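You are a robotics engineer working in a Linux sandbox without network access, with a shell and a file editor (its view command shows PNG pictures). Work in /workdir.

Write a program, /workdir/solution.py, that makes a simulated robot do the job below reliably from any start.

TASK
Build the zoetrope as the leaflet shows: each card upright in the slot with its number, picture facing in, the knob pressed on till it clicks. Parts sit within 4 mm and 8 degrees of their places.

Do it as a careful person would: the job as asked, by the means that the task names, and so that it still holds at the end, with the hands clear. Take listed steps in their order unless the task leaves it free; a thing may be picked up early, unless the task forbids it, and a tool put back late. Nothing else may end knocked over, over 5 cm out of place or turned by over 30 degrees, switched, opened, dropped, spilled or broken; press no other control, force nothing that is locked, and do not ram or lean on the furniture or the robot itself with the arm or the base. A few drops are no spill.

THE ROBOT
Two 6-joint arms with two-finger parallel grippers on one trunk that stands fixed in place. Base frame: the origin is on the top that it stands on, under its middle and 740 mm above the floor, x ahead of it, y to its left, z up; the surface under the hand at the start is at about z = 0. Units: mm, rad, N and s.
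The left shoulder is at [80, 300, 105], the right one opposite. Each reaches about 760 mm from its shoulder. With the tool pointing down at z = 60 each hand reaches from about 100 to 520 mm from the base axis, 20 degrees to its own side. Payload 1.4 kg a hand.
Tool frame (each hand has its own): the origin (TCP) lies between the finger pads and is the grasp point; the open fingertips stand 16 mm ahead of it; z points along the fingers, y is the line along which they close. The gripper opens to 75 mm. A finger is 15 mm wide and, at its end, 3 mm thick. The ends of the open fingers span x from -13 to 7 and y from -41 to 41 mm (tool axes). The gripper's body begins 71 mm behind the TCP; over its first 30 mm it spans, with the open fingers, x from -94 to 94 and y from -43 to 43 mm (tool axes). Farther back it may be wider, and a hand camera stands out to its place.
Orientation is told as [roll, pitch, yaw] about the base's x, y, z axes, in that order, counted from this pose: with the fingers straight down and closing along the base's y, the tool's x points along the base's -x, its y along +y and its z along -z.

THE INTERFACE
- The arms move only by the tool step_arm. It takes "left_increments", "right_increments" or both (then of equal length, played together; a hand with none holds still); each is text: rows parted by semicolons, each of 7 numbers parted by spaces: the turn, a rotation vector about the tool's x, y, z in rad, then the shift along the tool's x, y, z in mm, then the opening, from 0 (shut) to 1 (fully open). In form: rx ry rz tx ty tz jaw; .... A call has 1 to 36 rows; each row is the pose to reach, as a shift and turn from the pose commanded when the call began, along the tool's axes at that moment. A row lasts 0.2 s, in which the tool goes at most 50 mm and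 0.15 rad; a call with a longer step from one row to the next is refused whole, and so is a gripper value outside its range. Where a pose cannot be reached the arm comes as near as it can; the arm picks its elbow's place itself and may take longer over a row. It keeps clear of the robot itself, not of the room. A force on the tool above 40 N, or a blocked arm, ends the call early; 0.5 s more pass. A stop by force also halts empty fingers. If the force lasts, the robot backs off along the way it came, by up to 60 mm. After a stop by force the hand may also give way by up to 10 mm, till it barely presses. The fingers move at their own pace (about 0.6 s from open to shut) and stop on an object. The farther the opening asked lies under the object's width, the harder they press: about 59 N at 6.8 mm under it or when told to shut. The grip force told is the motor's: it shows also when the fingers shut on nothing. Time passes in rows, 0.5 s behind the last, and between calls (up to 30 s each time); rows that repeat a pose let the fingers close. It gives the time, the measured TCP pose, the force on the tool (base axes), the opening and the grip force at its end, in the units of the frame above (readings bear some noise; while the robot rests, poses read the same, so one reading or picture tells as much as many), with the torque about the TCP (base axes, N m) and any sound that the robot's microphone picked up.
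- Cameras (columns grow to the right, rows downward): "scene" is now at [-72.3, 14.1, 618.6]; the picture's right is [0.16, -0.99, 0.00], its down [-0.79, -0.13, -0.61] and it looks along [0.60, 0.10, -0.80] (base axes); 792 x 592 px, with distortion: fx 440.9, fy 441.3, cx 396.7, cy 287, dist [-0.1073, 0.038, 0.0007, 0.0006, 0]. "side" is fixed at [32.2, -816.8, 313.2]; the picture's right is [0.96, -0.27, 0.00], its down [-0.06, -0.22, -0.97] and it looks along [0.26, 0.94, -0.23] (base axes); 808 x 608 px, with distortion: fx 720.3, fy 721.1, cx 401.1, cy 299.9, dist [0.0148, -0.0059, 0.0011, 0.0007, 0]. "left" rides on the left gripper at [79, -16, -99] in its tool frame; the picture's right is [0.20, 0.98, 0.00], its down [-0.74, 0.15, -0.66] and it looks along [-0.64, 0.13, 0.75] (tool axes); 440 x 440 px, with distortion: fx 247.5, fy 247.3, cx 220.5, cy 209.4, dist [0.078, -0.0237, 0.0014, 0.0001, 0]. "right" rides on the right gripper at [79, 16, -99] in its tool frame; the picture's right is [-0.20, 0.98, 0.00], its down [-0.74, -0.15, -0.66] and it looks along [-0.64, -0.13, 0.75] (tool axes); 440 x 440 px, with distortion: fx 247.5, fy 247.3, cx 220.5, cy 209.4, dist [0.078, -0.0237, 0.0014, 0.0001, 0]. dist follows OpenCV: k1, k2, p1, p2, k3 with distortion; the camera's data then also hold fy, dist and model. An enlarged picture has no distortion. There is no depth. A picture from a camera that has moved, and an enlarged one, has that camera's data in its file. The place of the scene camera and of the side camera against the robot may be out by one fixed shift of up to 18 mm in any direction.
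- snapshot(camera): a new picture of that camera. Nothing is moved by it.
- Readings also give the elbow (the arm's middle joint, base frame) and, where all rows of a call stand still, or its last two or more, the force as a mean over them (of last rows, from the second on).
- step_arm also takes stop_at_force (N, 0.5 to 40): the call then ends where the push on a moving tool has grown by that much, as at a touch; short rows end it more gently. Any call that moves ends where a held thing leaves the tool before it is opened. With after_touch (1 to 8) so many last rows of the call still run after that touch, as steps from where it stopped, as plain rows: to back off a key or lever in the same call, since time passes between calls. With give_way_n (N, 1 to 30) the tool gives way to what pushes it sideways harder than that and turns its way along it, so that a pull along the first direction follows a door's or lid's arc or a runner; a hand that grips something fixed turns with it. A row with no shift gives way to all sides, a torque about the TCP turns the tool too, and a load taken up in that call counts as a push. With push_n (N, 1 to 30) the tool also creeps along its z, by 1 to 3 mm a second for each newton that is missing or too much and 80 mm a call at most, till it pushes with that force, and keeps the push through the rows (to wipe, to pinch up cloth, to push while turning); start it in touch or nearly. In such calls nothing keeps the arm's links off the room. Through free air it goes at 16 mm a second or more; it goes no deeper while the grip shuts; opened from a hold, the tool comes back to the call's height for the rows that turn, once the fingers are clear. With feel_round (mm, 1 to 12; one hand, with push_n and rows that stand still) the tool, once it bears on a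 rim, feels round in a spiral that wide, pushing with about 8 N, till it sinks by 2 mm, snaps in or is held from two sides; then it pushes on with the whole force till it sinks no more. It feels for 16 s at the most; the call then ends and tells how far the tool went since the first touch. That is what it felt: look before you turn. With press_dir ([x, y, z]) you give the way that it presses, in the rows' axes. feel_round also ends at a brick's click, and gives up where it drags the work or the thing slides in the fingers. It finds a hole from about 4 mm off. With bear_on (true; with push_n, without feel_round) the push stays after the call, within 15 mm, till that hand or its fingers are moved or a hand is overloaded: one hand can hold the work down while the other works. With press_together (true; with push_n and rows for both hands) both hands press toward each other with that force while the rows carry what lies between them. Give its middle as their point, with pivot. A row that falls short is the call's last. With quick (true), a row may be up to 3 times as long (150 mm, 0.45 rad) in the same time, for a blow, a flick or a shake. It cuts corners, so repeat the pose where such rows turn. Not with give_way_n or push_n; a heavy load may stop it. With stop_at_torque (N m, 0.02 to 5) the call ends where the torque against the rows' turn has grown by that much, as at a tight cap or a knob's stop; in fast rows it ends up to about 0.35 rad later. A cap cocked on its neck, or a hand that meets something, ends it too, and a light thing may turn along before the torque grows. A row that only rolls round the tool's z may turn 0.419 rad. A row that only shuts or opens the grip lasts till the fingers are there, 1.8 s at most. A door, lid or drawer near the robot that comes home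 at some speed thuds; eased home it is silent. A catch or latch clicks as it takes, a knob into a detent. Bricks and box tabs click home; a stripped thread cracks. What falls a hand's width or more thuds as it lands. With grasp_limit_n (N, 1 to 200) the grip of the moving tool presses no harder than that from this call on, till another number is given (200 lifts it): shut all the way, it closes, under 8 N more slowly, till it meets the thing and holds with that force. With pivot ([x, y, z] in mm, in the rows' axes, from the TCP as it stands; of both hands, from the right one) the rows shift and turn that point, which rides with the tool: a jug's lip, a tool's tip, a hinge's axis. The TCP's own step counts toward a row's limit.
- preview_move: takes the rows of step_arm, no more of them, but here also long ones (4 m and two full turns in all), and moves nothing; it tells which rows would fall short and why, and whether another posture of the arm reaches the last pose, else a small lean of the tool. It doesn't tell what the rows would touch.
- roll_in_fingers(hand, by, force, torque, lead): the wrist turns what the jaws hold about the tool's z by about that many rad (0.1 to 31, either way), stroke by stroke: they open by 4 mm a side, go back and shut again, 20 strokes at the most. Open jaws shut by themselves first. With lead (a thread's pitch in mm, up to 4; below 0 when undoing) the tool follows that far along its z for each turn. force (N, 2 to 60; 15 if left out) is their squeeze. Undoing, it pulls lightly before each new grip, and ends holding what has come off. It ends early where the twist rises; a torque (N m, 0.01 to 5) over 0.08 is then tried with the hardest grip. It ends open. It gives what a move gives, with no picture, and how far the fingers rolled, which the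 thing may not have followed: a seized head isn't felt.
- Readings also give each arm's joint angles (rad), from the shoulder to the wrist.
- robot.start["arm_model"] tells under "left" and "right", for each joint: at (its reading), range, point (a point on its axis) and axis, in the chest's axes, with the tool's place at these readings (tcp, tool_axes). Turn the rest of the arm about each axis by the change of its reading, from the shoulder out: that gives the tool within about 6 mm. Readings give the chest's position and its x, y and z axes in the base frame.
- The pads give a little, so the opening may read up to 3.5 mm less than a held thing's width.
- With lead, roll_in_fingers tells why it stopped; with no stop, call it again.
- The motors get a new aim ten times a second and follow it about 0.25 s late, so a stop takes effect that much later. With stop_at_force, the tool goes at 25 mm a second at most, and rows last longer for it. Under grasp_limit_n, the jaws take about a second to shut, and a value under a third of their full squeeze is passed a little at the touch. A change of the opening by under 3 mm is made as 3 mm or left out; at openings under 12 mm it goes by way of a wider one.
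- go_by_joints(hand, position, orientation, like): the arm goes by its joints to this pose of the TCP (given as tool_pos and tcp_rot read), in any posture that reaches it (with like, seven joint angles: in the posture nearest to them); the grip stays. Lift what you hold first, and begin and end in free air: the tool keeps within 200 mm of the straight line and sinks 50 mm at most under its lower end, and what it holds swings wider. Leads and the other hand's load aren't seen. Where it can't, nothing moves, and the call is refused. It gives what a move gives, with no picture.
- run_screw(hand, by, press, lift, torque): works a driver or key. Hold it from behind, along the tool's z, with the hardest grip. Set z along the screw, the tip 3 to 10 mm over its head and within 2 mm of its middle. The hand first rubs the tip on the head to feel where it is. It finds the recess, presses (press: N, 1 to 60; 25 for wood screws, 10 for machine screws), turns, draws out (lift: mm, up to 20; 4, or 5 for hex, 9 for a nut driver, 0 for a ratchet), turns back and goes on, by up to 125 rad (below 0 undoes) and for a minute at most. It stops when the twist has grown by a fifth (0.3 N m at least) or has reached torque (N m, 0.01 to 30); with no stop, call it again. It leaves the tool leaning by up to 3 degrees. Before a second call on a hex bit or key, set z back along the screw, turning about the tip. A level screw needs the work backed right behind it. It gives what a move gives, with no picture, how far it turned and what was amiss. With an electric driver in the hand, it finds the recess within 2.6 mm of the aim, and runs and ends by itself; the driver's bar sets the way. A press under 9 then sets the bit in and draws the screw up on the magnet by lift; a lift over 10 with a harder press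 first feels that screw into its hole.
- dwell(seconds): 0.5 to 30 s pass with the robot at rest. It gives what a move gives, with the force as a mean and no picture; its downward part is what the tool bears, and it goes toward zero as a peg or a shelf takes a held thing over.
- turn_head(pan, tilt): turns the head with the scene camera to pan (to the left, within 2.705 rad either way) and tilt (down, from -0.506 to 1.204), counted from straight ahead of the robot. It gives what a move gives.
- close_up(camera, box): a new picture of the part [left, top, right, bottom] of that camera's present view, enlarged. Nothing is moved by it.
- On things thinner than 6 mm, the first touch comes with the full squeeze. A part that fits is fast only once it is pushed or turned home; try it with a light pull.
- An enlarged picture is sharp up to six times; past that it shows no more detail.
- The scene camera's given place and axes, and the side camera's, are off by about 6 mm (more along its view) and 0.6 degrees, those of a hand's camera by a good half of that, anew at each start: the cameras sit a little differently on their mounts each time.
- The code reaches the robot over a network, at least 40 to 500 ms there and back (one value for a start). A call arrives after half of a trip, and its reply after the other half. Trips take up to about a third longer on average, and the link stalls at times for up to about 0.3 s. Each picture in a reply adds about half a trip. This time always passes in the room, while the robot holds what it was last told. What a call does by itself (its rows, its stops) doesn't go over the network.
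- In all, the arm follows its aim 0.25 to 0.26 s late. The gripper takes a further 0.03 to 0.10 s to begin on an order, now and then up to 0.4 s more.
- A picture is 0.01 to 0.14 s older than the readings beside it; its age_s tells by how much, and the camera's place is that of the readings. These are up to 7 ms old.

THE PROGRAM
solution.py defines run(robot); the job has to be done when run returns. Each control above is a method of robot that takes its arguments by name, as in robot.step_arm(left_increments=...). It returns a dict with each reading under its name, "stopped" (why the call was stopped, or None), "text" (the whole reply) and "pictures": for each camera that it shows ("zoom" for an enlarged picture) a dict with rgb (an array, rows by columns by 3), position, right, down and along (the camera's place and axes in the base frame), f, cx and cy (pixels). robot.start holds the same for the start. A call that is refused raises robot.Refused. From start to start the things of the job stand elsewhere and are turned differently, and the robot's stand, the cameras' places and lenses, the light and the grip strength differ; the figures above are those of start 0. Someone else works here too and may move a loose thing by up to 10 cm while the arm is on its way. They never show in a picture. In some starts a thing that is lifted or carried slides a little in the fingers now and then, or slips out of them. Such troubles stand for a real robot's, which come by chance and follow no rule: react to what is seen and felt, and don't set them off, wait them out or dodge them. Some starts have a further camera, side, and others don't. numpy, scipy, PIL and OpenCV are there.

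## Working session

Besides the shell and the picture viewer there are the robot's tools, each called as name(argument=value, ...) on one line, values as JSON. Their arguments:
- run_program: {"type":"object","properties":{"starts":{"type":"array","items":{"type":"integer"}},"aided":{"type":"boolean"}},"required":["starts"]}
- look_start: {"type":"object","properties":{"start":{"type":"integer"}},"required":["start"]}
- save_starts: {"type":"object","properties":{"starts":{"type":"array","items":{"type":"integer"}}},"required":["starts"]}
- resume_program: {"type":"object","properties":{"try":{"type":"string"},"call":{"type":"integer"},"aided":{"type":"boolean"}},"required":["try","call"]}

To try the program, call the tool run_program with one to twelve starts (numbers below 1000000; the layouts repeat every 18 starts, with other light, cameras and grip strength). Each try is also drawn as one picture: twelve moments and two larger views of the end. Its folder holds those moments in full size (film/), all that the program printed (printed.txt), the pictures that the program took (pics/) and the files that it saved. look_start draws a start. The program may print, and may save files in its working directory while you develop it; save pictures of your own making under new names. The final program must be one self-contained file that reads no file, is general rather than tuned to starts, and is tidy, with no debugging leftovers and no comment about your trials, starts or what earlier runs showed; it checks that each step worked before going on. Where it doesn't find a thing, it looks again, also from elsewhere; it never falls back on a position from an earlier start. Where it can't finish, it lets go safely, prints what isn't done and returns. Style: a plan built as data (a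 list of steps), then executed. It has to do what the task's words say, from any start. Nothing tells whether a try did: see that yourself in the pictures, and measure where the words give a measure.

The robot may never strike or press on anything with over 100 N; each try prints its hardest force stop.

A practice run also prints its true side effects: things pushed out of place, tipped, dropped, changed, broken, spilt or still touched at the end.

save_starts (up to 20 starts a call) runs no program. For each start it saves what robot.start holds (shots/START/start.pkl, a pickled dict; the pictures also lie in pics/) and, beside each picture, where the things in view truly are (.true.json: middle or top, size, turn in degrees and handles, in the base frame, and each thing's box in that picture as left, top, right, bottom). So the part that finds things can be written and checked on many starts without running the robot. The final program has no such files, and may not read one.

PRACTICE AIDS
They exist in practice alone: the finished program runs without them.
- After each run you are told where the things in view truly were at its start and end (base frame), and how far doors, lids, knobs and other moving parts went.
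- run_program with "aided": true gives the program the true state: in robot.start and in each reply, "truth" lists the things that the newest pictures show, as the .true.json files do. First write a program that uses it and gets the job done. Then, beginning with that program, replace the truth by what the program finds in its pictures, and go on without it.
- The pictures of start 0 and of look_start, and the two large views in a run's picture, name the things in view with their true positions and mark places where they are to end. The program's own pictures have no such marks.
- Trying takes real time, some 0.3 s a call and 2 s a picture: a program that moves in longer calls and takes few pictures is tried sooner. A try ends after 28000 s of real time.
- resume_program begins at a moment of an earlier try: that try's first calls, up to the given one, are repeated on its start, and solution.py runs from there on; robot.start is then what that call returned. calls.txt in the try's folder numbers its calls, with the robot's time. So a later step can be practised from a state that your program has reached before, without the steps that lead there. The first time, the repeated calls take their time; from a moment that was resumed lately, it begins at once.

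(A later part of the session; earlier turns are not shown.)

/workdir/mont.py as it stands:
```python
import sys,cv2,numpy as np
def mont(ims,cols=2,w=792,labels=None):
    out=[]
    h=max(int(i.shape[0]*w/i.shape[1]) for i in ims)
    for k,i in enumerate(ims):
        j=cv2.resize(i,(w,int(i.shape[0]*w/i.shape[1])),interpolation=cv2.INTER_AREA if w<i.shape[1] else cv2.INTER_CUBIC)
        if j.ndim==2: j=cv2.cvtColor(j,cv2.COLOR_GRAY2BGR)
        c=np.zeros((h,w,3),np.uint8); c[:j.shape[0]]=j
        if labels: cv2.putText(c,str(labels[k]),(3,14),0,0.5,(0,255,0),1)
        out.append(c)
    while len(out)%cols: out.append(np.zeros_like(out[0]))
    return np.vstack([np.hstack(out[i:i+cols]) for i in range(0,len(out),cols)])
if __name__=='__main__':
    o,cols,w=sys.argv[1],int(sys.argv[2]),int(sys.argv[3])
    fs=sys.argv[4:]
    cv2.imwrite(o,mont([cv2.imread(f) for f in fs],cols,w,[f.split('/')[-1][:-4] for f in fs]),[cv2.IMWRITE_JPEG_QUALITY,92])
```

```bash
cd /workdir && cat src/i_job.py
```

```text
# ---------------------------------------------------------------- taking and putting down

GRIP_FORCE = 40


class Handler(Planner):
    """Picks parts up and lets them go, and gets back to a safe state after trouble."""

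    def holder(self, name):
        return next((side for side, arm in self.arms.items() if arm.held == name), None)

    def lose(self, name, why):
        side = self.holder(name)
        if side:
            self.arms[side].held = None
            self.belief.attach(name, "board")
            self.dropped.add(name)
        self.belief.shape.pop(name, None)
        self.last_seen[name] = self.at(name)[:3, 3]
        raise Trouble(f"the {name} {why}")

    def miss(self, name, why):
        """Gives up on a part's place, unless it is in a hand, where `recover` checks on it."""
        if self.holder(name):
            raise Trouble(f"the {name} {why}")
        self.lose(name, why)

    def rise(self, side, height, **options):
        """Lifts a hand, and at least far enough for it and its load to be off the spindle."""
        held = self.arms[side].held
        spindle = self.spindle_over(self.at(held)[:3, 3] if held else apply(self.at(side), PAD))
        self.line(side, raised(self.at(side), max(height, spindle + 14)), **options)

    def stand_by(self, side, busy):
        self.watch_from(other(side), apply(self.at("stand"), EZ * 110), busy)

    def reach_round(self, name, side, tool, seen_by):
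        """Brings the open fingers round a part, by sight. False if the part isn't there."""
        opening = opening_for(name)

        def over(height):
            T = self.at(name) @ tool
            return raised(T, height + np.clip(0.7 - self.headroom([(T, hand_shape(opening))]), 0, 2.5))

        pads = apply(over(0), PAD)
        top = apply(self.at(name), np.vstack([circle(PARTS[name].width / 2, z) for z in (0, PARTS[name].height)]))[:, 2].max()
        clear = max(top - pads[2], self.spindle_over(pads)) + 11
        self.travel(side, over(clear + 18), opening)
        idle = max(self.reply[side + "_ft_force"][2], 0)
        for stage in range(5):
            if name not in self.look(side, *seen_by, frame_by=apply(self.at(name), PARTS[name].shape.cloud)):
                return False
            miss = (np.abs(apply(inv(self.at(side)) @ over(0), PAD) - PAD) / (2.0, 1.5, 3.0 if name in CARDS else 1.3)).max()
            last = stage == 4 or self.reply[side + "_ft_force"][2] > idle + 9
            if miss < 1 + 1.5 * last:
                return True
            if last or self.headroom([(over(0), hand_shape(opening))]) < -1:
                raise Trouble(f"the fingers don't get round the {name} that way")
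            if stage:
                self.line(side, over(0), pace=12 if miss > 5 else 5, free=False)
            elif self.belief.deviation(side, name) < 2.5:
                self.line(side, over(clear), over(0), pace=14, free=False)
            else:
                self.line(side, over(clear), pace=14)

    def pick(self, name, grasp):
        side, belief = grasp.side, self.belief
        if grasp.turned_over:
            belief.shift(name, other_way_up(name))
        self.failed_grasps.append((side, self.at(name) @ grasp.tool))
        way = [raised(T, rise) @ grasp.tool for T, rise in ((self.at(name), 0), (self.at(name), 60), (grasp.goal, 100), (grasp.goal, 0))]
        self.stand_by(side, way)
        if not self.reach_round(name, side, grasp.tool, [name, "board"]):
            self.lose(name, "is not where it was")
        self.grip(side, 0, grasp_limit_n=GRIP_FORCE)
        if abs(self.arms[side].width + 1.2 - PARTS[name].width) > 3:
            self.lose(name, "was missed")
        belief.attach(name, side)
        self.arms[side].held = name
        belief.loosen(name, doubt_of(0.04, 1.0))
        self.rise(side, 30, pace=14, free=False, rest=0)
        self.check_hold(side)
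        self.failed_grasps.pop()
        self.dropped.discard(name)

    def check_hold(self, side):
        name = self.arms[side].held
        if self.arms[side].width < min(PARTS[name].width - 2, 12) or not self.look(side, name):
            self.lose(name, "is not in the fingers")

    def hand_for(self, side, goal):
        return goal @ inv(self.belief.place[self.arms[side].held])

    def carry(self, side, *goals, **options):
        self.line(side, *(self.hand_for(side, goal) for goal in goals), **options)

    def let_go(self, side, parent, T, doubt):
        arm = self.arms[side]
        self.grip(side, opening_for(arm.held) - 3)
        self.belief.put(arm.held, parent, T, doubt)
        arm.held = None
        self.rise(side, 30, pace=20, rest=1, free=False)

    def put_down(self, side, goal):
        name = self.arms[side].held
        self.travel(side, self.hand_for(side, raised(goal, 28)))
        self.check_hold(side)
        view = self.picture(side)
        for mark in ("board", "stand", "disc", "ring"):
            if mark in self.belief.shape:
                self.sight(view, mark, 0.5)
        self.look("scene", name)
        self.carry(side, raised(goal, -1 - min(self.belief.deviation("board", name), 4)), pace=7, free=False)
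        self.let_go(side, "board", inv(self.at("board")) @ goal, doubt_of(0.03, 4))
        if not self.look(side, name):
            self.belief.shape.pop(name)

    def fetch(self, name, goals):
        """Gets a part into a hand in a way that suits one of the goals. Gives that hand and that goal."""
        side = self.holder(name)
        if side:
            return side, min(goals, key=lambda goal: stride(goal, self.at(name)) - 1000 * joint_margin(
                self.belief.joints_for(side, self.hand_for(side, goal))))
        for _ in range(3):
            if name not in self.belief.shape:
                self.find(name)
            grasp = self.choose(name, goals)
            if grasp:
                self.pick(name, grasp)
                return grasp.side, grasp.goal
            grasp = self.detour(name, goals)
            self.pick(name, grasp)
            self.put_down(grasp.side, grasp.goal)
        raise Trouble(f"the {name} won't lie so that it can be taken")

    def recover(self):
        """Opens empty fingers and lifts a hand that is among the things, so that a step can begin again."""
        for side, arm in self.arms.items():
            with suppress(Trouble):
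                if arm.held:
                    self.check_hold(side)
            with suppress(Trouble, self.robot.Refused):
                if not arm.held and arm.jaw == 0:
                    self.grip(side, arm.width + 13)
                if self.room(side, self.belief.joints[side], self.obstacles([arm.held]), arm.width) < 25:
                    self.rise(side, 35, pace=14, free=False)
            with suppress(self.robot.Refused):
                if not arm.in_step:
                    self.take_aim(side)


# ---------------------------------------------------------------- the steps

class Builder(Handler):
    """The steps of the job. Each checks its result, and can be run again after trouble."""

    def wake(self):
        """Clears the view, and finds how each hand's camera sits by its own fingers."""
        for side, arm in self.arms.items():
            self.take_aim(side, 40)
            for jaw in (FULL_OPENING, 16):
                if jaw != arm.jaw:
                    self.park(side, jaw=jaw)
                self.sight(self.picture(side, apply(self.at(side), hand_shape(arm.width).rows[:, :3]), 10), side, 0.45)

    def calibrate(self):
        """Ties each arm to the board by a look at the stand."""
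        point = apply(self.at("stand"), EZ * 110)
        for side in SIDES:
            cloud = self.obstacles(["board"], other(side))
            poses = [self.viewpoint(side, point, bearing(point - FOOT[side]), dip, far) for dip in (0.45, 0.6) for far in (330, 400, 470)]
            self.travel(side, min(poses, key=lambda T: self.strain(side, T, FULL_OPENING, cloud) + max(130 - T[2, 3], 0)), FULL_OPENING)
            if "stand" not in self.look(side, "stand", "board"):
                raise Trouble(f"the {side} camera doesn't see the stand")

    def find_parts(self):
        chart = self.chart("scene")
        for name in ("disc", "ring", "collar", "sleeve", "knob", "washer"):
            if name not in self.belief.shape:
                self.find(name, chart)
                chart = self.chart("scene") if PARTS[name].patch > 50 else chart

    def misfit(self, name, goal):
        """How far a part's foot is off a goal, in the goal's axes, and how far it leans from it."""
        step = inv(goal) @ self.at(name)
        return step[:3, 3], tilt(step)

    def on_spindle(self, turn, height):
        return self.at("stand") @ raised(spun(turn), height)

    def gauge(self, name, side, wide=False):
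        """Where a part's foot is against the stand's, seen from two or three sides."""
        X = apply(self.at(name), PARTS[name].shape.cloud)
        X = np.vstack([X, apply(self.at("stand"), np.outer((0 if PARTS[name].patch > 50 else 90, SPINDLE_TIP), EZ))])
        below, seen = STACK[:STACK.index(name)][2:], []
        for camera in (side, other(side), "scene"):
            if name not in seen or self.belief.deviation("stand", name) > 0.45 + 0.5 * wide:
                seen += self.look(camera, "stand", *below, name, frame_by=None if wide else X)
        if name not in seen:
            self.miss(name, "is not to be seen at the spindle")
        return self.misfit(name, self.at("stand"))[0]

    def lower_onto_spindle(self, name):
        """Fetches a part and takes it down the spindle as far as the hand has room. Gives that hand."""
        part = PARTS[name]
        spokes = bearing(self.belief.place["disc"][:3, 0]) + np.arange(3) * part.period
        turns = spokes if name == "ring" else [bearing(turn[:3, 0]) for turn in ROUND]
        side, goal = self.fetch(name, [self.on_spindle(turn, part.seat) for turn in turns])
        turn, entry = bearing((inv(self.at("stand")) @ goal)[:3, 0]), SPINDLE_TIP - part.recess
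        self.travel(side, self.hand_for(side, self.on_spindle(turn, SPINDLE_TIP + 20)))
        self.stand_by(side, [self.hand_for(side, goal)])
        self.belief.loosen(name, doubt_of(0.02, 0.5))
        self.gauge(name, side, wide=True)
        for attempt in range(5):
            for _ in range(4):
                self.carry(side, self.on_spindle(turn, entry + 3), pace=7, rest=2)
                if norm(self.gauge(name, side)[:2]) < 1.0:
                    break
            inside = max(entry - 10, part.seat + 3)
            self.carry(side, self.on_spindle(turn, inside), pace=3.5, free=False, rest=1 + 2 * bool(attempt), press=min(attempt, 2) * 1.5)
            if self.gauge(name, side)[2] < max(entry - 5, inside + 3):
                break
        else:
            raise Trouble(f"the {name} doesn't go on the spindle")
        low = max(part.seat + 3, SPINDLE_TIP - free_length(name, inv(self.belief.place[name])))
        if inside - low > 45:
            self.carry(side, self.on_spindle(turn, low + 25), pace=14, free=False, rest=1)
            self.gauge(name, side)
        self.carry(side, self.on_spindle(turn, low), pace=8, free=False)
        return side

    def leave_on_spindle(self, name, side):
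        turn = bearing(self.belief.between("stand", name)[0][:3, 0])
        self.let_go(side, "stand", raised(spun(turn), PARTS[name].seat), doubt_of((0.01, 0.01, 0.05), (0.3, 0.3, 2.5)))
        if abs(self.gauge(name, side, wide=True)[2] - PARTS[name].seat) > 2.5:
            raise Trouble(f"the {name} is not down on its seat")

    def thread(self, name):
        self.leave_on_spindle(name, self.lower_onto_spindle(name))

    def clicked(self):
        return "snap" in self.heard or "click" in self.heard

    def press_on(self, name):
        if self.clicked() and self.belief.parent[name] == "stand":
            return
        self.heard = ""
        side = self.lower_onto_spindle(name)
        home = self.belief.joints_for(side, raised(self.at(side), PARTS[name].seat - self.misfit(name, self.at("stand"))[0][2]))
        with suppress(Trouble):
            for press in np.arange(2, 15, 1.5):
                if not self.clicked() and norm(self.reply[side + "_ft_force"]) < 33:
                    self.drive(side, [home], free=False, press=press, start=home)
        self.drive(side, [home], free=False, start=home)
        self.leave_on_spindle(name, side)
        if not self.clicked():
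            raise Trouble(f"the {name} didn't click")

    def slot(self, n, turn=0.0):
        return self.at("disc") @ spun(turn) @ slot_frame(n)

    def turn_disc(self, angle):
        """Turns the disc by its hub."""
        for _ in range(6):
            if abs(angle) < 0.14:
                return
            stroke, rate = angle / math.ceil(abs(angle) / 2.2), self.rater("disc")
            tools = [(side, turn @ grip_frame(30, lean)) for side, lean, turn in product(SIDES, LEANS[3:12], ROUND)]
            for stroke in (stroke, stroke / 2, stroke / 4):
                costs = [sum(rate(side, self.at("disc") @ spun(a) @ tool, 95) for a in (0, stroke)) for side, tool in tools]
                if min(costs) < 14:
                    break
            else:
                break
            side, tool = tools[np.argmin(costs)]
            self.stand_by(side, [self.at("disc") @ spun(a) @ tool for a in (0, stroke, stroke / 2)])
            if not self.reach_round("disc", side, tool, ["disc", "sleeve"]):
                break
            self.grip(side, 0, grasp_limit_n=15)
            start = self.belief.place["disc"]
            self.line(side, *(self.at("disc") @ spun(a) @ tool for a in np.linspace(0, stroke, 12)[1:]), pace=38, free=False, rest=2)
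            self.grip(side, opening_for("disc"))
            self.belief.shift("disc", spun(stroke), doubt_of((0.003, 0.003, 0.06), 0))
            self.look(side, "disc", "sleeve")
            self.line(side, raised(self.at("disc") @ tool, 85), pace=25, rest=1, free=False)
            self.look(side, "disc", "sleeve")
            angle = wrap(angle - bearing((inv(start) @ self.belief.place["disc"])[:3, 0]))
        raise Trouble("the disc can't be turned")

    def bring_slot_round(self, n):
        """Turns the disc, unless card n goes in easily as it stands, so that it and the next few do."""
        name, count = CARDS[n - 1], len(ROUND)
        rate = self.rater(name, [name, *CARDS[:n]])
        grasps = [self.choose(name, [self.slot(n, k * 2 * math.pi / count)], rate=rate) for k in range(count)]
        costs = np.array([grasp.cost if grasp else math.inf for grasp in grasps])
        easy = costs < costs.min() + 2.0
        if easy.any() and costs[0] > costs.min() + 3.5:
            def run_of(k):
                following = [(k - 2 * step) % count for step in range(min(4, 13 - n))]
                return np.cumprod(easy[following]).sum() - 0.02 * np.minimum(costs[following], 20).sum() - 0.02 * min(k, count - k)
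            self.turn_disc(wrap(max(range(count), key=run_of) * 2 * math.pi / count))

    def insert(self, n):
        name, belief, mouth = CARDS[n - 1], self.belief, DISC_TOP - SLOT_FLOOR
        if name not in belief.shape:
            self.find(name)
        if not self.holder(name):
            self.bring_slot_round(n)
        side, _ = self.fetch(name, [self.slot(n)])

        def near(out, up):
            return self.slot(n) @ frame(None, (out, 0, up))

        def gauge(doubt=2.0):
            belief.loosen("disc", doubt_of((0.002, 0.002, 0.01), 0))
            seen = set()
            for camera in (side, "scene", other(side)):
                if len(seen) < 2 or belief.deviation("disc", name) > doubt:
                    seen.update(self.look(camera, "disc", name))
            if name not in seen:
                self.miss(name, "is not to be seen at its slot")
            return self.misfit(name, self.slot(n))

        self.travel(side, self.hand_for(side, near(24, mouth + 20)))
        belief.loosen(name, doubt_of(0.02, 0.5))
        gauge()
        way = [near(7, mouth + 4)]
        for attempt in range(5):
            for _ in range(4):
                self.carry(side, *way, near(0, mouth + 2.5), pace=7, rest=2)
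                way = []
                if (np.abs(gauge(0.6)[0][:2]) < (1.2, 0.9)).all():
                    break
            self.carry(side, near(0, 0.5), pace=2.5, free=False, rest=1 + 2 * bool(attempt), press=min(attempt, 1))
            if gauge()[0][2] < 4:
                break
            way = [raised(self.at(name), 3)]
        else:
            raise Trouble(f"the {name} doesn't go into its slot")
        self.let_go(side, "disc", slot_frame(n), doubt_of((0.02, 0.04, 0.02), (0.3, 1.2, 1.0)))
        off, lean = gauge()
        if norm(off) > 3.2 or lean > 0.1:
            raise Trouble(f"the {name} doesn't stand right in its slot")


# ---------------------------------------------------------------- the plan

@dataclass(frozen=True)
class Step:
    aim: str
    action: callable
    arguments: tuple = ()


PLAN = [
    Step("clear the view and check the hands' cameras", Builder.wake),
    Step("find the stand and the board", Builder.find_board),
    Step("find and read the cards", Builder.find_cards),
    Step("find the other parts", Builder.find_parts),
    Step("look at the stand with each hand", Builder.calibrate),
    *(Step(f"put the {name} on the spindle", Builder.thread, (name,)) for name in ("collar", "disc", "sleeve")),
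    *(Step(f"stand card {n} in slot {n}", Builder.insert, (n,)) for n in NUMBERS),
    *(Step(f"put the {name} on the spindle", Builder.thread, (name,)) for name in ("ring", "washer")),
    Step("press the knob on till it clicks", Builder.press_on, ("knob",)),
]
ATTEMPTS = 6


def carry_out(builder, step):
    for _ in range(ATTEMPTS):
        try:
            step.action(builder, *step.arguments)
            return True
        except (Trouble, builder.robot.Refused) as trouble:
            print(f"{step.aim}: {trouble}")
            builder.recover()
    return False


def run(robot):
    builder = Builder(robot)
    for k, step in enumerate(PLAN):
        if not carry_out(builder, step):
            print("Not done: " + "; ".join(step.aim for step in PLAN[k:]))
            break
    for side in SIDES:
        builder.park(side)
```

```bash
cd /workdir && cat devlog.py off.py build.sh lg.sh ed.py
```

```text
import os, pickle, time, traceback
np.set_printoptions(precision=1, suppress=True, linewidth=220)
LOG = open('log.txt', 'a'); CALLS = [0]; T0 = time.time(); os.makedirs('dbg', exist_ok=True); TRUTH = []
def log(*a): LOG.write(' '.join(map(str, ('%3d' % CALLS[0], *a))) + '\n'); LOG.flush()
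_print = print
def print(*a): _print(str(a[0])[:110]); log('PRINT', *a)
def show(T): return '%s r%s' % (T[:3, 3], np.degrees(rotvec(T[:3, :3])))
class Counted:
    def __init__(s, r): s.__dict__['r'] = r
    def __getattr__(s, k):
        v = getattr(s.r, k)
        if k in ('start', 'Refused'): return v
        def f(**kw):
            CALLS[0] += 1
            if os.path.exists('/workdir/STOP') or os.path.exists('STOP'): raise SystemError('stopped by hand')
            try: out = v(**kw)
            except s.r.Refused as e:
                log('REFUSED', k, e); raise
            if out.get('stopped'): log('STOPPED', out['stopped'])
            known = ('left_', 'right_', 'left joints', 'right joints', 'chest', 'head pan', 'time_s', 'truth')
            extra = [l for l in out.get('text', '').split('\n') if l.strip() and not l.startswith(known)]
            if extra and k not in ('snapshot', 'close_up'): log('TEXT', ' | '.join(extra)[:400], [key for key in out if not key.startswith(known)])
            return out
        return f
def wrapm(cls, name):
    old = getattr(cls, name)
    def deco(f): setattr(cls, name, lambda s, *a, **k: f(old, s, *a, **k))
    return deco
@wrapm(Rig, 'drive')
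def _(old, s, side, path, *a, **k):
    q0 = s.belief.joints[side]; t = time.time(); t0 = s.reply['time_s']; P = lambda q: forward(side, q)[:3, 3]
    old(s, side, path, *a, **k)
    log(' drive', side, 'by', P(path[-1]) - P(q0), 'short', P(path[-1]) - P(s.belief.joints[side]), 'dq', (path[-1] - s.belief.joints[side]) * 1000, 'F', s.reply[side + '_ft_force'], 'w', s.arms[side].width, '%.1fs' % (time.time() - t))
@wrapm(Rig, 'grip')
def _(old, s, side, jaw, **k):
    old(s, side, jaw, **k); log(' grip', side, jaw, '->', s.arms[side].width, s.reply[side + '_grasp_force'])
@wrapm(Eyes, 'picture')
def _(old, s, *a, **k):
    v = old(s, *a, **k); v.n = CALLS[0]; v.dbg = v.rgb[..., ::-1].copy(); cv2.imwrite('dbg/%03d.jpg' % v.n, v.dbg)
    pickle.dump((dict(rgb=cv2.imencode('.jpg', v.rgb, [1, 97, cv2.IMWRITE_JPEG_SAMPLING_FACTOR, cv2.IMWRITE_JPEG_SAMPLING_FACTOR_444])[1], f=v.f[0], fy=v.f[1], cx=v.c[0], cy=v.c[1]), v.camera, state_of(s)), open('dbg/%03d.pkl' % v.n, 'wb'))
    return v
def state_of(s):
    b = s.belief
    return dict(belief=dict(parent=dict(b.parent), place=dict(b.place), rows=dict(b.rows), joints=dict(b.joints), offsets={k: v.copy() for k, v in b.offsets.items()}, P=b.P.copy()),
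                arms={k: {n: v for n, v in vars(a).items() if n != 'camera'} for k, a in s.arms.items()}, shapes=list(b.shape), calls=CALLS[0],
                rest={k: v for k, v in vars(s).items() if k not in ('robot', 'belief', 'arms', 'at', 'reply')})
def shape_named(n):
    return PARTS[n].shape if n in PARTS else dict(board=BOARD, holder=HOLDER, peg=PEG, leaflet=LEAFLET).get(n.split()[0])
def restore(s, st):
    vars(s.belief).update(st['belief']); vars(s).update(st.get('rest', {}))
    for k, a in st['arms'].items(): vars(s.arms[k]).update(a)
    s.belief.shape = {n: shape_named(n) for n in st['shapes'] if shape_named(n)}
@wrapm(Eyes, 'match')
def _(old, s, view, name, shape, *a, **k):
    t = time.time(); out = old(s, view, name, shape, *a, **k); m = out[0]; tag = '  see' + ('+' if a or k else '')
    if m is None: log(tag, view.camera, name, 'nothing')
    else:
        R = s.at(name)[:3, :3]
        log(tag, view.camera, name, 'score %.2f/%.2f n %d sur %.1f' % (m.score, m.closure, m.count, m.surprise), 'step', R @ m.step[3:], np.degrees(R @ m.step[:3]), '%.2fs' % (time.time() - t))
        if hasattr(view, 'dbg'):
            e = shape.outline(inv(m.M)[:3, 3]); uv = image_edges(view, m.M, *e[:3])[1][s.visibility(view.camera, name, shape)(m.M, e[0])]
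            for p in uv[view.shows(uv)]: cv2.circle(view.dbg, tuple(np.round(p * 8).astype(int)), 6, (0, 255, 0) if m.score > .36 else (255, 0, 0), -1, cv2.LINE_AA, 3)
            cv2.imwrite('dbg/%03d.jpg' % view.n, view.dbg)
    return out
@wrapm(Builder, 'misfit')
def _(old, s, name, goal):
    T = inv(goal) @ s.at(name)
    log(' rel', name, show(T if name in CARDS else T @ spun(-bearing(T[:3, 0]))), '%.2f' % s.belief.deviation('disc' if name in CARDS else 'stand', name)); return old(s, name, goal)
@wrapm(Handler, 'pick')
def _(old, s, name, g):
    log('PICK', name, g.side, 'cost %.1f lean %.0f' % (g.cost, math.degrees(math.pi - tilt(g.tool))), 'at', s.at(name)[:3, 3], 'q', s.belief.joints_for(g.side, s.at(name) @ (other_way_up(name) if g.turned_over else np.eye(4)) @ g.tool), 'to', g.goal[:3, 3], s.belief.joints_for(g.side, g.goal @ g.tool))
    old(s, name, g); log(' in hand', show(g.tool @ s.belief.place[name]))
@wrapm(Builder, 'turn_disc')
def _(old, s, a): log('TURN', round(math.degrees(a))); old(s, a)
@wrapm(Finder, 'settle')
def _(old, s, name, T, view):
    old(s, name, T, view); T = s.at(name); c = apply(T, PARTS[name].shape.middle)
    tr = min(TRUTH, key=lambda t: math.dist(t['centre'], c), default=None)
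    log('FOUND', name, c, 'tilt %.0f yaw %.0f' % (math.degrees(tilt(T)), math.degrees(bearing(T[:3, 0]))), *((tr['name'], c - tr['centre'], tr['tilt'], tr['yaw']) if tr and math.dist(tr['centre'], c) < 25 else ()))
def save(rig, tag): pickle.dump(state_of(rig), open(f'state_{tag}.pkl', 'wb')); log('SAVED', tag, 'real %.0f sim %.0f cpu %.0f' % (time.time() - T0, rig.reply['time_s'], time.process_time()))
RESUME, FIRST, LAST = None, 0, 99
_carry_out, _run = carry_out, run
def carry_out(b, step):
    k = PLAN.index(step)
    if k == 0 and RESUME:
        st = pickle.load(open(RESUME, 'rb')); restore(b, st); b.read(b.robot.start); CALLS[0] = st.get('calls', 0)
    if not FIRST <= k <= LAST: return True
    ok = _carry_out(b, step); save(b, k); return ok
def run(robot):
    TRUTH.extend(robot.start.get('truth') or [])
    try: _run(Counted(robot)); log('END')
    except Exception: log('CRASH', traceback.format_exc())
# offline harness: exec final.py + helpers to rebuild a Builder from a dbg pickle
import os, sys, pickle, time, glob, json
exec(open('/workdir/final.py').read())
np.set_printoptions(precision=1, suppress=True, linewidth=220)
def shape_named(n):
    return PARTS[n].shape if n in PARTS else dict(board=BOARD, holder=HOLDER, peg=PEG, leaflet=LEAFLET).get(n.split()[0])
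def show(T): return '%s r%s' % (T[:3, 3], np.degrees(rotvec(T[:3, :3])))
def from_state(st):
    s = Builder.__new__(Builder); s.belief = Belief(); s.arms = {k: Arm(k) for k in SIDES}; s.at = s.belief.at
    vars(s.belief).update(st['belief']); vars(s).update(st.get('rest', {}))
    for k, a in st['arms'].items(): vars(s.arms[k]).update(a)
    s.belief.shape = {n: shape_named(n) for n in st['shapes'] if shape_named(n)}
    return s
def load(run, n):
    pic, cam, st = pickle.load(open('/workdir/runs/%s/dbg/%03d.pkl' % (run, n), 'rb'))
    pic = dict(pic, rgb=cv2.imdecode(pic['rgb'], 1))
    return from_state(st), View(pic, cam)
def draw(s, view, name, M, shape=None, img=None, col=(0, 255, 0)):
    shape = shape or s.belief.shape[name]
    img = view.rgb[..., ::-1].copy() if img is None else img
    e = shape.outline(inv(M)[:3, 3]); uv = image_edges(view, M, *e[:3])[1][s.visibility(view.camera, name, shape)(M, e[0])]
    for p in uv[view.shows(uv)]: cv2.circle(img, tuple(np.round(p * 8).astype(int)), 6, col, -1, cv2.LINE_AA, 3)
    return img
def sheet(imgs, cols, w, out):
    imgs = [cv2.resize(i, (w, int(w * i.shape[0] / i.shape[1])), interpolation=cv2.INTER_AREA) for i in imgs]
    h = max(i.shape[0] for i in imgs); rows = -(-len(imgs) // cols); S = np.zeros((rows * h, cols * w, 3), np.uint8)
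    for k, i in enumerate(imgs): S[k // cols * h:k // cols * h + i.shape[0], k % cols * w:k % cols * w + w] = i
    cv2.imwrite(out, S)
#!/bin/bash
# usage: build.sh [python line appended]
cd /workdir; cat src/a_kin.py src/b_view.py src/c_fit.py src/d_kit.py src/e_belief.py src/f_rig.py src/g_eyes.py src/g_find.py src/h_plan.py src/i_job.py > final.py
if [ "$1" = final ]; then cp final.py solution.py; else (cat final.py devlog.py; echo "$1") > solution.py; fi
python3 -c "exec(open('final.py').read())"
#!/bin/bash
# short log of runs
for d in "$@"; do echo "== $d"; grep -v "  see\| drive \| grip \|FOUND card\| rel \| in hand\|TEXT stops so far[^|]*$" $d/log.txt | cut -c1-${W:-170}; done
def sub(f, a, b):
    f = '/workdir/' + (f if '.' in f else 'src/' + f + '.py')
    s = open(f).read(); assert s.count(a) == 1, (f, a, s.count(a)); open(f, 'w').write(s.replace(a, b))
def between(f, a, z, b):
    """replaces from the start of a up to (not including) z"""
    f = '/workdir/' + (f if '.' in f else 'src/' + f + '.py')
    s = open(f).read(); assert s.count(a) == 1, (f, a, s.count(a)); i = s.index(a); j = s.index(z, i + len(a)) if z else len(s)
    open(f, 'w').write(s[:i] + b + s[j:])
```

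```bash
cd /workdir && ls runs | tail -30 && ls runs/016_start24 && ls runs/016_start24/film | head -20 && ./lg.sh runs/016_start24 | head -80
```

```text
002_start0
003_start0
004_start0
004_start3
005_start1
006_start0
007_start0
008_start0
009_start0
010_start0
011_start0
012_start0
013_start1
013_start2
013_start4
013_start6
014_start10
014_start11
014_start4
014_start6
015_start10
015_start11
015_start4
015_start6
016_start24
016_start28
016_start30
016_start31
calls.txt
dbg
film
film.png
log.txt
pics
printed.txt
solution.py
state_0.pkl
state_1.pkl
state_10.pkl
state_11.pkl
state_12.pkl
state_13.pkl
state_14.pkl
state_15.pkl
state_16.pkl
state_17.pkl
state_18.pkl
state_19.pkl
state_2.pkl
state_3.pkl
state_4.pkl
state_5.pkl
state_6.pkl
state_7.pkl
state_8.pkl
state_9.pkl
00_0s.png
01_18s.png
02_33s.png
03_69s.png
04_112s.png
05_160s.png
06_245s.png
07_341s.png
08_480s.png
09_562s.png
10_660s.png
11_748s.png
== runs/016_start24
  8 SAVED 0 real 9 sim 12 cpu 1
 12 SAVED 1 real 13 sim 12 cpu 1
 30 SAVED 2 real 42 sim 29 cpu 8
 32 FOUND disc [214.6 147.3  26.7] tilt 0 yaw 130
 36 FOUND ring [433.5  14.4  21.8] tilt 0 yaw -90
 38 FOUND collar [ 107.5 -103.1    5.7] tilt 0 yaw 0
 39 FOUND sleeve [430.5 183.7  26.1] tilt 0 yaw -0
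 40 FOUND knob [ 121.  -151.2    9.8] tilt 70 yaw 30
 41 FOUND washer [251.5 -65.8  15. ] tilt 0 yaw 0
 41 SAVED 3 real 56 sim 33 cpu 10
 45 SAVED 4 real 64 sim 46 cpu 11
 45 PICK collar right cost 7.7 lean 25 at [ 110.8 -100.2   -0.3] q [ 1.4 -0.4  2.6  0.6 -0.2 -0.6] to [ 363.3 -173.3   35.8] [ 0.4  0.   2.1  0.6 -0.  -0.1]
 69 SAVED 5 real 110 sim 76 cpu 13
 69 PICK disc right cost 5.0 lean 35 at [217.1 149.9   9.6] q [ 1.2  0.4  1.7  0.4  0.  -0. ] to [ 361.2 -173.4   47.6] [ 0.4 -0.2  2.2  0.5 -0.1 -0.1]
 95 SAVED 6 real 171 sim 120 cpu 17
 95 PICK sleeve left cost 6.6 lean 45 at [433.6 186.6   9.7] q [-0.2  0.1  2.3  0.1 -0.2 -0.2] to [ 361.6 -172.2   81.8] [-1.   0.6  1.3  0.5 -0.1 -0. ]
 98 PRINT put the sleeve on the spindle: the sleeve is not where it was
101 FOUND sleeve [343.  159.6  26.1] tilt 0 yaw -0
101 PICK sleeve right cost 5.3 lean 35 at [342.7 159.6   9.7] q [1.  0.7 1.3 0.5 0.  0. ] to [ 363.2 -174.7   81.8] [ 0.4 -0.2  2.1  0.6 -0.1 -0.2]
128 SAVED 7 real 233 sim 172 cpu 20
128 PICK card 1 right cost 5.6 lean 20 at [ 356.1 -526.5    9.5] q [-0.6  0.3  1.7  0.9 -0.3 -0.9] to [ 297.4 -156.7   50.9] [ 0.5 -0.1  2.   1.   0.3  0.8]
148 SAVED 8 real 278 sim 205 cpu 22
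148 PICK card 2 right cost 5.5 lean 15 at [ 260.2 -382.5    9.8] q [-0.4 -0.2  2.2  1.  -0.2 -1.2] to [ 314.6 -126.6   51.1] [0.6 0.1 1.8 1.  0.1 0.2]
167 SAVED 9 real 334 sim 237 cpu 25
167 PICK card 3 right cost 6.8 lean 15 at [ 450.9 -384.1    9.6] q [-0.2  0.5  1.4  1.2 -0.2 -1.4] to [ 346.3 -109.1   50.8] [ 0.6  0.2  1.7  1.  -0.1 -0.4]
246 PRINT stand card 3 in slot 3: the card 3 doesn't go into its slot
270 SAVED 10 real 640 sim 345 cpu 39
270 PICK card 4 right cost 5.4 lean 20 at [ 258.8 -525.5   10.6] q [-0.8  0.   2.   0.8 -0.2 -0.7] to [ 365.4 -107.5   51.2] [ 0.6  0.2  1.6  1.  -0.2 -0.7]
288 SAVED 11 real 697 sim 374 cpu 41
288 PICK card 5 right cost 7.8 lean 15 at [ 355.  -383.    10.5] q [-0.3  0.1  1.9  1.  -0.2 -1.3] to [ 398.4 -121.3   51.1] [ 0.5  0.4  1.4  1.2 -0.2 -1.2]
314 SAVED 12 real 754 sim 408 cpu 44
314 TURN 120
324 PICK card 6 right cost 6.2 lean 30 at [ 449.3 -529.1   10.4] q [-0.4  0.6  1.3  1.  -0.5 -1.1] to [ 302.4 -133.3   51.1] [ 0.5 -0.2  2.1  0.7  0.2  0.3]
356 SAVED 13 real 893 sim 471 cpu 49
356 PICK card 7 right cost 6.4 lean 10 at [ 260.1 -309.    10.5] q [-0.1 -0.3  2.3  1.1 -0.1 -1.5] to [ 335.6 -109.9   50.6] [ 0.6  0.2  1.6  1.1 -0.  -0.3]
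381 SAVED 14 real 962 sim 508 cpu 53
381 PICK card 8 right cost 7.0 lean 20 at [ 450.3 -455.9   10.3] q [-0.3  0.5  1.4  1.1 -0.3 -1.2] to [ 369.6 -107.6   51.2] [ 0.6  0.2  1.6  1.  -0.2 -0.8]
399 SAVED 15 real 1013 sim 537 cpu 55
399 PICK card 9 right cost 7.6 lean 20 at [ 354.7 -454.6   10.4] q [-0.4  0.2  1.8  1.  -0.3 -1.1] to [ 401.4 -123.    51.3] [ 0.5  0.4  1.4  1.2 -0.3 -1.2]
419 SAVED 16 real 1064 sim 566 cpu 57
419 TURN 105
429 PICK card 10 right cost 5.1 lean 15 at [ 259.6 -453.2   10.6] q [-0.6 -0.1  2.1  1.  -0.2 -0.9] to [ 319.2 -118.4   50.3] [ 0.6  0.1  1.8  1.   0.  -0. ]
458 SAVED 17 real 1199 sim 630 cpu 62
458 PICK card 11 right cost 7.4 lean 15 at [ 451.  -311.3   10.5] q [-0.   0.5  1.4  1.2 -0.2 -1.6] to [ 343.9 -108.1   50.4] [ 0.6  0.2  1.7  1.  -0.1 -0.4]
477 SAVED 18 real 1252 sim 661 cpu 65
477 PICK card 12 right cost 7.9 lean 10 at [ 355.4 -310.4   10.6] q [-0.1  0.1  1.9  1.1 -0.1 -1.5] to [ 378.9 -110.5   50.6] [ 0.5  0.4  1.4  1.2 -0.1 -0.8]
530 PRINT stand card 12 in slot 12: the right arm can't reach
531 PRINT stand card 12 in slot 12: the right arm can't reach
532 PRINT stand card 12 in slot 12: the right arm can't reach
533 PRINT stand card 12 in slot 12: the right arm can't reach
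534 PRINT stand card 12 in slot 12: the right arm can't reach
535 PRINT stand card 12 in slot 12: the right arm can't reach
536 SAVED 19 real 1537 sim 734 cpu 73
536 PRINT Not done: stand card 12 in slot 12; put the ring on the spindle; put the washer on the spindle; press the knob on till it clicks
538 END
```

View /workdir/start0/pics/000_scene.png

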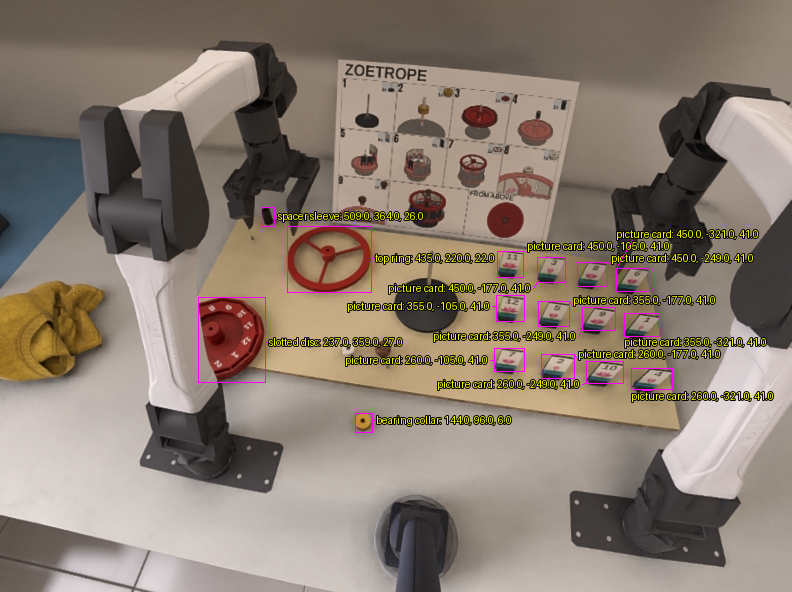

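```bash
cd /workdir && sed -n 1,400p runs/016_start24/log.txt | awk '$1>=128 && $1<=167' | cut -c1-200 | head -90; ls runs/016_start24/dbg | sed -n 1,400p | grep jpg | tr '\n' ' ' | cut -c1-900
```

```text
128   see right stand score 0.85/0.84 n 79 sur 0.6 step [-1.2  0.5  0.6] [ 0.1 -0.   0. ] 0.06s
128   see right sleeve score 0.65/0.69 n 117 sur 2.8 step [ 2.5 -0.1 -2. ] [-0.1 -0.6 -0. ] 0.05s
128   see+ right sleeve score 0.65/0.70 n 119 sur 10.1 step [ 2.7 -0.1 -1.2] [ 0.  -4.1  2.6] 0.02s
128  rel sleeve [ 0.1 -0.2 71.4] r[-0.  -0.1  0. ] 0.55
128 SAVED 7 real 233 sim 172 cpu 20
128 PICK card 1 right cost 5.6 lean 20 at [ 356.1 -526.5    9.5] q [-0.6  0.3  1.7  0.9 -0.3 -0.9] to [ 297.4 -156.7   50.9] [ 0.5 -0.1  2.   1.   0.3  0.8]
129  drive left by [81.3 30.5  0.1] short [-1.4 -1.4  1.1] dq [-1.3 -3.  -0.2  0.3 -9.8 -1.6] F [-1.1, 1.8, -1.5] w 74.9 1.8s
130  drive right by [   0.1 -350.3  -63.6] short [-0.3  0.7  0.7] dq [ 2.7 -5.   4.1 -2.2 -3.2  3.5] F [-4.2, 3.8, -2.6] w 17.7 3.4s
131   see right card 1 score 0.88/0.90 n 97 sur 1.9 step [-4.5 -3.1  0.4] [-0.2  0.1 -1. ] 0.04s
131   see right board score 0.94/0.94 n 40 sur 0.0 step [-0.4 -0.  -0.1] [0.  0.  0.1] 0.05s
132  drive right by [ -4.7  -2.1 -16.9] short [0.2 0.2 1.6] dq [ 0.6 -6.1  2.  -1.7  0.2 -0.7] F [-1.4, 1.1, -3.0] w 17.7 1.3s
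133   see right card 1 score 0.88/0.92 n 105 sur 1.2 step [-0.   0.6  1.4] [ 0.1 -0.1 -0.3] 0.02s
133   see right board score 0.94/0.94 n 35 sur 0.1 step [-0.1 -0.1 -0.1] [-0.1  0.   0. ] 0.05s
134  drive right by [  0.    0.6 -19.1] short [-0.6 -0.3  0. ] dq [-1.5 -3.3  4.4 -3.4 -0.2 -0.7] F [-0.9, 0.1, 0.2] w 17.7 1.4s
135   see right card 1 score 0.88/0.92 n 104 sur 1.5 step [ 0.7  1.  -0.3] [ 0.1 -0.1 -0. ] 0.02s
135   see right board score 0.92/0.92 n 32 sur 0.0 step [-0. -0. -0.] [-0.  0.  0.] 0.06s
136  grip right 0 -> 2.3 32.8
137  drive right by [ 0.2 -0.  30. ] short [-0.7  0.5  0.1] dq [-0.9 -7.4  9.6 -6.4  1.7 -0.8] F [-2.4, 1.3, -1.9] w 2.3 2.5s
138   see right card 1 score 0.90/0.86 n 88 sur 0.3 step [0.4 0.6 0.2] [ 0.2 -0.  -0.1] 0.01s
138  in hand [-0.2  0.7 -0.5] r[ 0.1 -0.  -0.1]
139  drive right by [-85.7 376.6  43.8] short [-1.1  0.4 -0.3] dq [ 4.3  2.  -1.   3.6 -1.5 -1.9] F [-3.3, -1.4, -3.3] w 2.3 11.0s
140   see right disc score 0.61/0.60 n 595 sur 0.7 step [-2.2  0.8 -1.8] [-0.2  0.5  0.4] 0.03s
140   see+ right disc score 0.62/0.60 n 596 sur 0.4 step [-2.2  0.8 -1.8] [-0.2  0.5  0.4] 0.03s
140   see right card 1 score 0.91/0.91 n 87 sur 0.1 step [ 0.1 -0.1  0. ] [-0.3  0.  -0. ] 0.03s
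140  rel card 1 [20.6 -0.4 31.6] r[-0.2  0.6 -0.6] 1.25
141  drive right by [ 20.4  -5.7 -19. ] short [-1.1  0.2  0.9] dq [ 2.2 -4.4  0.6  2.  -0.2 -3. ] F [-3.4, -0.9, -2.2] w 2.3 3.6s
142   see right disc score 0.65/0.64 n 600 sur 0.5 step [ 0.2 -0.7  0.3] [-0.   0.  -0.1] 0.09s
142   see+ right disc score 0.65/0.64 n 600 sur 0.3 step [ 0.2 -0.7  0.3] [-0.   0.  -0.1] 0.08s
142   see right card 1 score 0.73/0.64 n 87 sur 0.1 step [-0.1 -0.1  0.1] [-0.2  0.1  0.1] 0.03s
143   see scene disc score 0.61/0.61 n 405 sur 4.5 step [-0.9 -0.3  0.2] [-0.  -0.2 -0.1] 0.05s
143   see+ scene disc score 0.61/0.61 n 405 sur 1.3 step [-0.8 -0.4  0.1] [-0.  -0.2 -0.1] 0.08s
143   see scene card 1 score 0.89/0.89 n 93 sur 27.2 step [-1.8 -0.   6.8] [ 0.3 -0.4 -0. ] 0.11s
143  rel card 1 [-0.7  0.4 13.4] r[-0.3  0.1  0.1] 0.55
144  drive right by [ -0.6   0.9 -13. ] short [ 0.4 -0.5 -0.1] dq [-1.2  1.6 -1.6  1.4 -1.7  1.1] F [-2.8, -1.1, 0.9] w 2.3 5.6s
145   see right disc score 0.66/0.64 n 587 sur 6.2 step [-0.1  0.9  0.2] [-0.2 -0.7  0.1] 0.03s
145   see+ right disc score 0.66/0.64 n 588 sur 1.4 step [-0.   0.9  0.1] [-0.2 -0.8  0. ] 0.03s
145   see right card 1 score 0.66/0.62 n 49 sur 0.1 step [-0.   0.1 -0.1] [ 0.1  0.  -0. ] 0.02s
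145   see+ right card 1 score 0.75/0.70 n 47 sur 8.0 step [-0.2 -8.4 -8. ] [-6.1 -1.2  1.3] 0.13s
145  rel card 1 [0.1 0.1 0.8] r[-0.1 -0.5 -0. ] 0.68
146  grip right 15 -> 15.3 0.0
147  drive right by [ 0.2 -0.1 30. ] short [0.9 0.4 0.5] dq [-0.5 -2.8  1.4 -5.8 -0.1 -1.4] F [1.1, 1.0, 0.6] w 15.3 1.0s
148   see right disc score 0.64/0.62 n 608 sur 2.3 step [ 0.  -0.5  0.1] [ 0.   0.5 -0.1] 0.06s
148   see+ right disc score 0.65/0.63 n 607 sur 0.4 step [-0.  -0.6  0.2] [-0.   0.6 -0.1] 0.05s
148   see right card 1 score 0.75/0.77 n 92 sur 1.0 step [0.1 0.2 0.3] [-0.6 -2.  -0.3] 0.02s
148  rel card 1 [-0.  -0.3  0.3] r[ 0.   2.1 -0.3] 1.05
148 SAVED 8 real 278 sim 205 cpu 22
148 PICK card 2 right cost 5.5 lean 15 at [ 260.2 -382.5    9.8] q [-0.4 -0.2  2.2  1.  -0.2 -1.2] to [ 314.6 -126.6   51.1] [0.6 0.1 1.8 1.  0.1 0.2]
149  drive right by [ -31.3 -224.9  -31.2] short [ 0.7 -1.7  0.1] dq [-5.9  3.  -2.4 -3.4  0.3  6. ] F [1.7, -0.1, -0.5] w 18.2 5.4s
150   see right card 2 score 0.73/0.76 n 104 sur 3.0 step [-1.   0.9  0.2] [ 0.5  0.8 -1.2] 0.02s
150   see right board score 0.94/0.94 n 31 sur 2.6 step [-1.9  0.9  0.8] [0.1 0.3 0.2] 0.03s
151  drive right by [  0.9  -1.6 -39.6] short [0.1 0.7 0.5] dq [ 4.  -0.7 -1.5  3.7 -1.5 -6.2] F [0.7, 0.6, 0.2] w 18.2 1.6s
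152   see right card 2 score 0.73/0.74 n 104 sur 0.5 step [ 0.  1. -0.] [ 0.  -0.  -0.2] 0.02s
152   see right board score 0.93/0.93 n 24 sur 1.9 step [-0.8  0.3 -0.6] [-0.5 -0.   0.2] 0.03s
153  grip right 0 -> 2.1 33.2
154  drive right by [ 0.2 -0.1 30. ] short [-0.3  0.5  0.5] dq [ 1.  -4.6  1.6  0.1  1.1  0.6] F [-2.4, 1.9, -2.6] w 2.1 4.3s
155   see right card 2 score 0.87/0.88 n 86 sur 0.2 step [-0.4  0.1  0.3] [ 0.2 -0.1 -0.2] 0.04s
155  in hand [0.1 1.6 1.2] r[-0.3 -0.2 -0.2]
156  drive right by [ 33.1 274.9  43.1] short [ 0.2 -0.1  0.3] dq [ 0.3  0.6 -2.1  1.9 -3.3 -5.5] F [-3.8, -2.3, -2.4] w 2.3 13.2s
157   see right disc score 0.64/0.62 n 574 sur 1.2 step [ 0.3  1.6 -2. ] [0.6 0.5 0.2] 0.03s
157   see+ right disc score 0.64/0.62 n 574 sur 0.5 step [ 0.3  1.6 -2. ] [0.6 0.5 0.3] 0.03s
157   see right card 2 score 0.83/0.81 n 87 sur 0.9 step [ 0.  -0.  -0.5] [ 0.4 -0.7 -0.1] 0.02s
157  rel card 2 [23.7  0.9 30.2] r[-0.7  0.8 -0. ] 1.30
158  drive right by [ 18.4 -16.2 -17.7] short [-0.2  0.   1. ] dq [ 1.2 -4.8  1.7 -1.4 -1.1  2.3] F [-3.4, -2.3, -1.5] w 2.3 3.5s
159   see right disc score 0.65/0.64 n 571 sur 0.5 step [ 0.2 -0.5 -0. ] [ 0.1  0.1 -0.1] 0.03s
159   see+ right disc score 0.65/0.64 n 571 sur 0.3 step [ 0.2 -0.5 -0. ] [ 0.1  0.1 -0.1] 0.03s
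159   see right card 2 score 0.63/0.48 n 52 sur 0.5 step [ 0.2  0.  -0.3] [-0.  -0.1  0.2] 0.02s
159   see+ right card 2 score 0.63/0.50 n 26 sur 0.4 step [-0.1 -1.4  0.8] [-1.  -0.4 -0.2] 0.12s
160   see scene disc score 0.52/0.51 n 319 sur 2.1 step [-0.  -0.2 -0.5] [ 0.1 -0.2 -0. ] 0.06s
160   see+ scene disc score 0.52/0.51 n 320 sur 0.2 step [ 0.2 -0.3 -1. ] [ 0.2 -0.2  0.1] 0.04s
160   see scene card 2 score 0.88/0.87 n 73 sur 5.3 step [ 2.4 -0.1 -3.7] [-0.  -0.6 -0.5] 0.05s
161   see left disc score 0.62/0.61 n 446 sur 0.6 step [-2.4 -0.4 -0.4] [-0.1 -0.1 -0.3] 0.04s
161   see+ left disc score 0.62/0.61 n 446 sur 0.4 step [-2.3 -0.6 -0.5] [-0.2 -0.1 -0.3] 0.04s
161   see left card 2 score 0.80/0.80 n 38 sur 0.2 step [ 0.1  0.1 -0.1] [-0.   0.2 -0. ] 0.02s
161  rel card 2 [ 0.4 -0.6 10.6] r[-0.   0.1 -0.1] 0.60
162  drive right by [ -0.1  -0.8 -10.1] short [-0.3  0.1 -1.5] dq [ 0.3 -1.1  7.4 -6.8  2.4  5.4] F [1.5, 1.6, 0.9] w 2.3 4.9s
163   see right disc score 0.66/0.65 n 541 sur 2.9 step [-0.1 -0.8  0.3] [-0.1 -0.1 -0.8] 0.06s
163   see+ right disc score 0.66/0.65 n 541 sur 1.1 step [-0.1 -0.8  0.3] [-0.1 -0.1 -0.9] 0.06s
163   see right card 2 score 0.29/0.21 n 19 sur 0.4 step [-0.1  0.   0. ] [0.2 0.1 0.2] 0.02s
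163   see+ right card 2 score 0.40/0.38 n 17 sur 2.8 step [1.5 2.7 3.8] [ 2.1 -0.6  2.2] 0.10s
164   see scene disc score 0.53/0.52 n 266 sur 1.0 step [ 0.  -0.2 -0.4] [0.1 0.  0. ] 0.06s
164   see+ scene disc score 0.53/0.52 n 268 sur 0.2 step [ 0.3 -0.2 -1. ] [0.3 0.2 0.1] 0.03s
164   see scene card 2 score 0.86/0.84 n 60 sur 3.1 step [ 2.2 -0.5 -3.1] [ 0.1 -0.2 -0.5] 0.04s
164  rel card 2 [0.1 0.2 1.9] r[ 0.  -0.1  0.2] 0.63
165  grip right 15 -> 15.3 0.1
166  drive right by [ 0.3 -0.2 30. ] short [-0.2  0.7 -0.9] dq [ 2.4  0.5  3.  -3.7 -0.3 -1.4] F [-2.3, -1.4, -1.5] w 15.3 1.8s
167   see right disc score 0.62/0.60 n 627 sur 0.1 step [-0.1 -0.2  0.2] [ 0.  -0.  -0.1] 0.06s
167   see+ right disc score 0.61/0.59 n 627 sur 0.0 step [-0.2 -0.2  0.3] [ 0.  -0.  -0.1] 0.06s
167   see right card 2 score 0.60/0.65 n 59 sur 0.2 step [0.1 0.3 0. ] [ 0.  -0.   0.4] 0.03s
167   see+ right card 2 score 0.64/0.68 n 59 sur 3.9 step [1.8 1.5 2.5] [-4.5  3.8  0.8] 0.09s
167  rel card 2 [ 0.1 -0.3 -0. ] r[-0.   0.1  0.3] 1.06
002.jpg 004.jpg 006.jpg 008.jpg 009.jpg 010.jpg 011.jpg 012.jpg 013.jpg 014.jpg 015.jpg 016.jpg 017.jpg 018.jpg 019.jpg 020.jpg 021.jpg 022.jpg 025.jpg 027.jpg 028.jpg 029.jpg 030.jpg 031.jpg 032.jpg 035.jpg 036.jpg 037.jpg 038.jpg 039.jpg 040.jpg 041.jpg 043.jpg 045.jpg 048.jpg 050.jpg 053.jpg 055.jpg 056.jpg 058.jpg 059.jpg 061.jpg 062.jpg 064.jpg 065.jpg 069.jpg 072.jpg 074.jpg 077.jpg 080.jpg 081.jpg 083.jpg 084.jpg 086.jpg 087.jpg 088.jpg 090.jpg 091.jpg 095.jpg 098.jpg 100.jpg 101.jpg 104.jpg 106.jpg 108.jpg 111.jpg 114.jpg 115.jpg 117.jpg 118.jpg 120.jpg 121.jpg 123.jpg 124.jpg 128.jpg 131.jpg 133.jpg 135.jpg 138.jpg 140.jpg 142.jpg 143.jpg 145.jpg 148.jpg 150.jpg 152.jpg 155.jpg 157.jpg 159.jpg 160.jpg 161.jpg 163.jpg 164.jpg 167.jpg 169.jpg 171.jpg 174.jpg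 176.jpg 178.jpg 179.jpg 180.jpg 182.jpg 184.jpg 186.jpg 187.jpg 188.jpg 190.jpg 192.jpg 194.jpg 195.jpg 196.jpg 198.jpg 199.
```

```bash
cd /workdir && D=runs/016_start24/dbg; python3 mont.py v/m.png 4 400 $D/138.jpg $D/140.jpg $D/142.jpg $D/143.jpg $D/157.jpg $D/159.jpg $D/160.jpg $D/161.jpg $D/163.jpg $D/164.jpg $D/167.jpg runs/016_start24/film/11_748s.png
```

```text
(no output)
```

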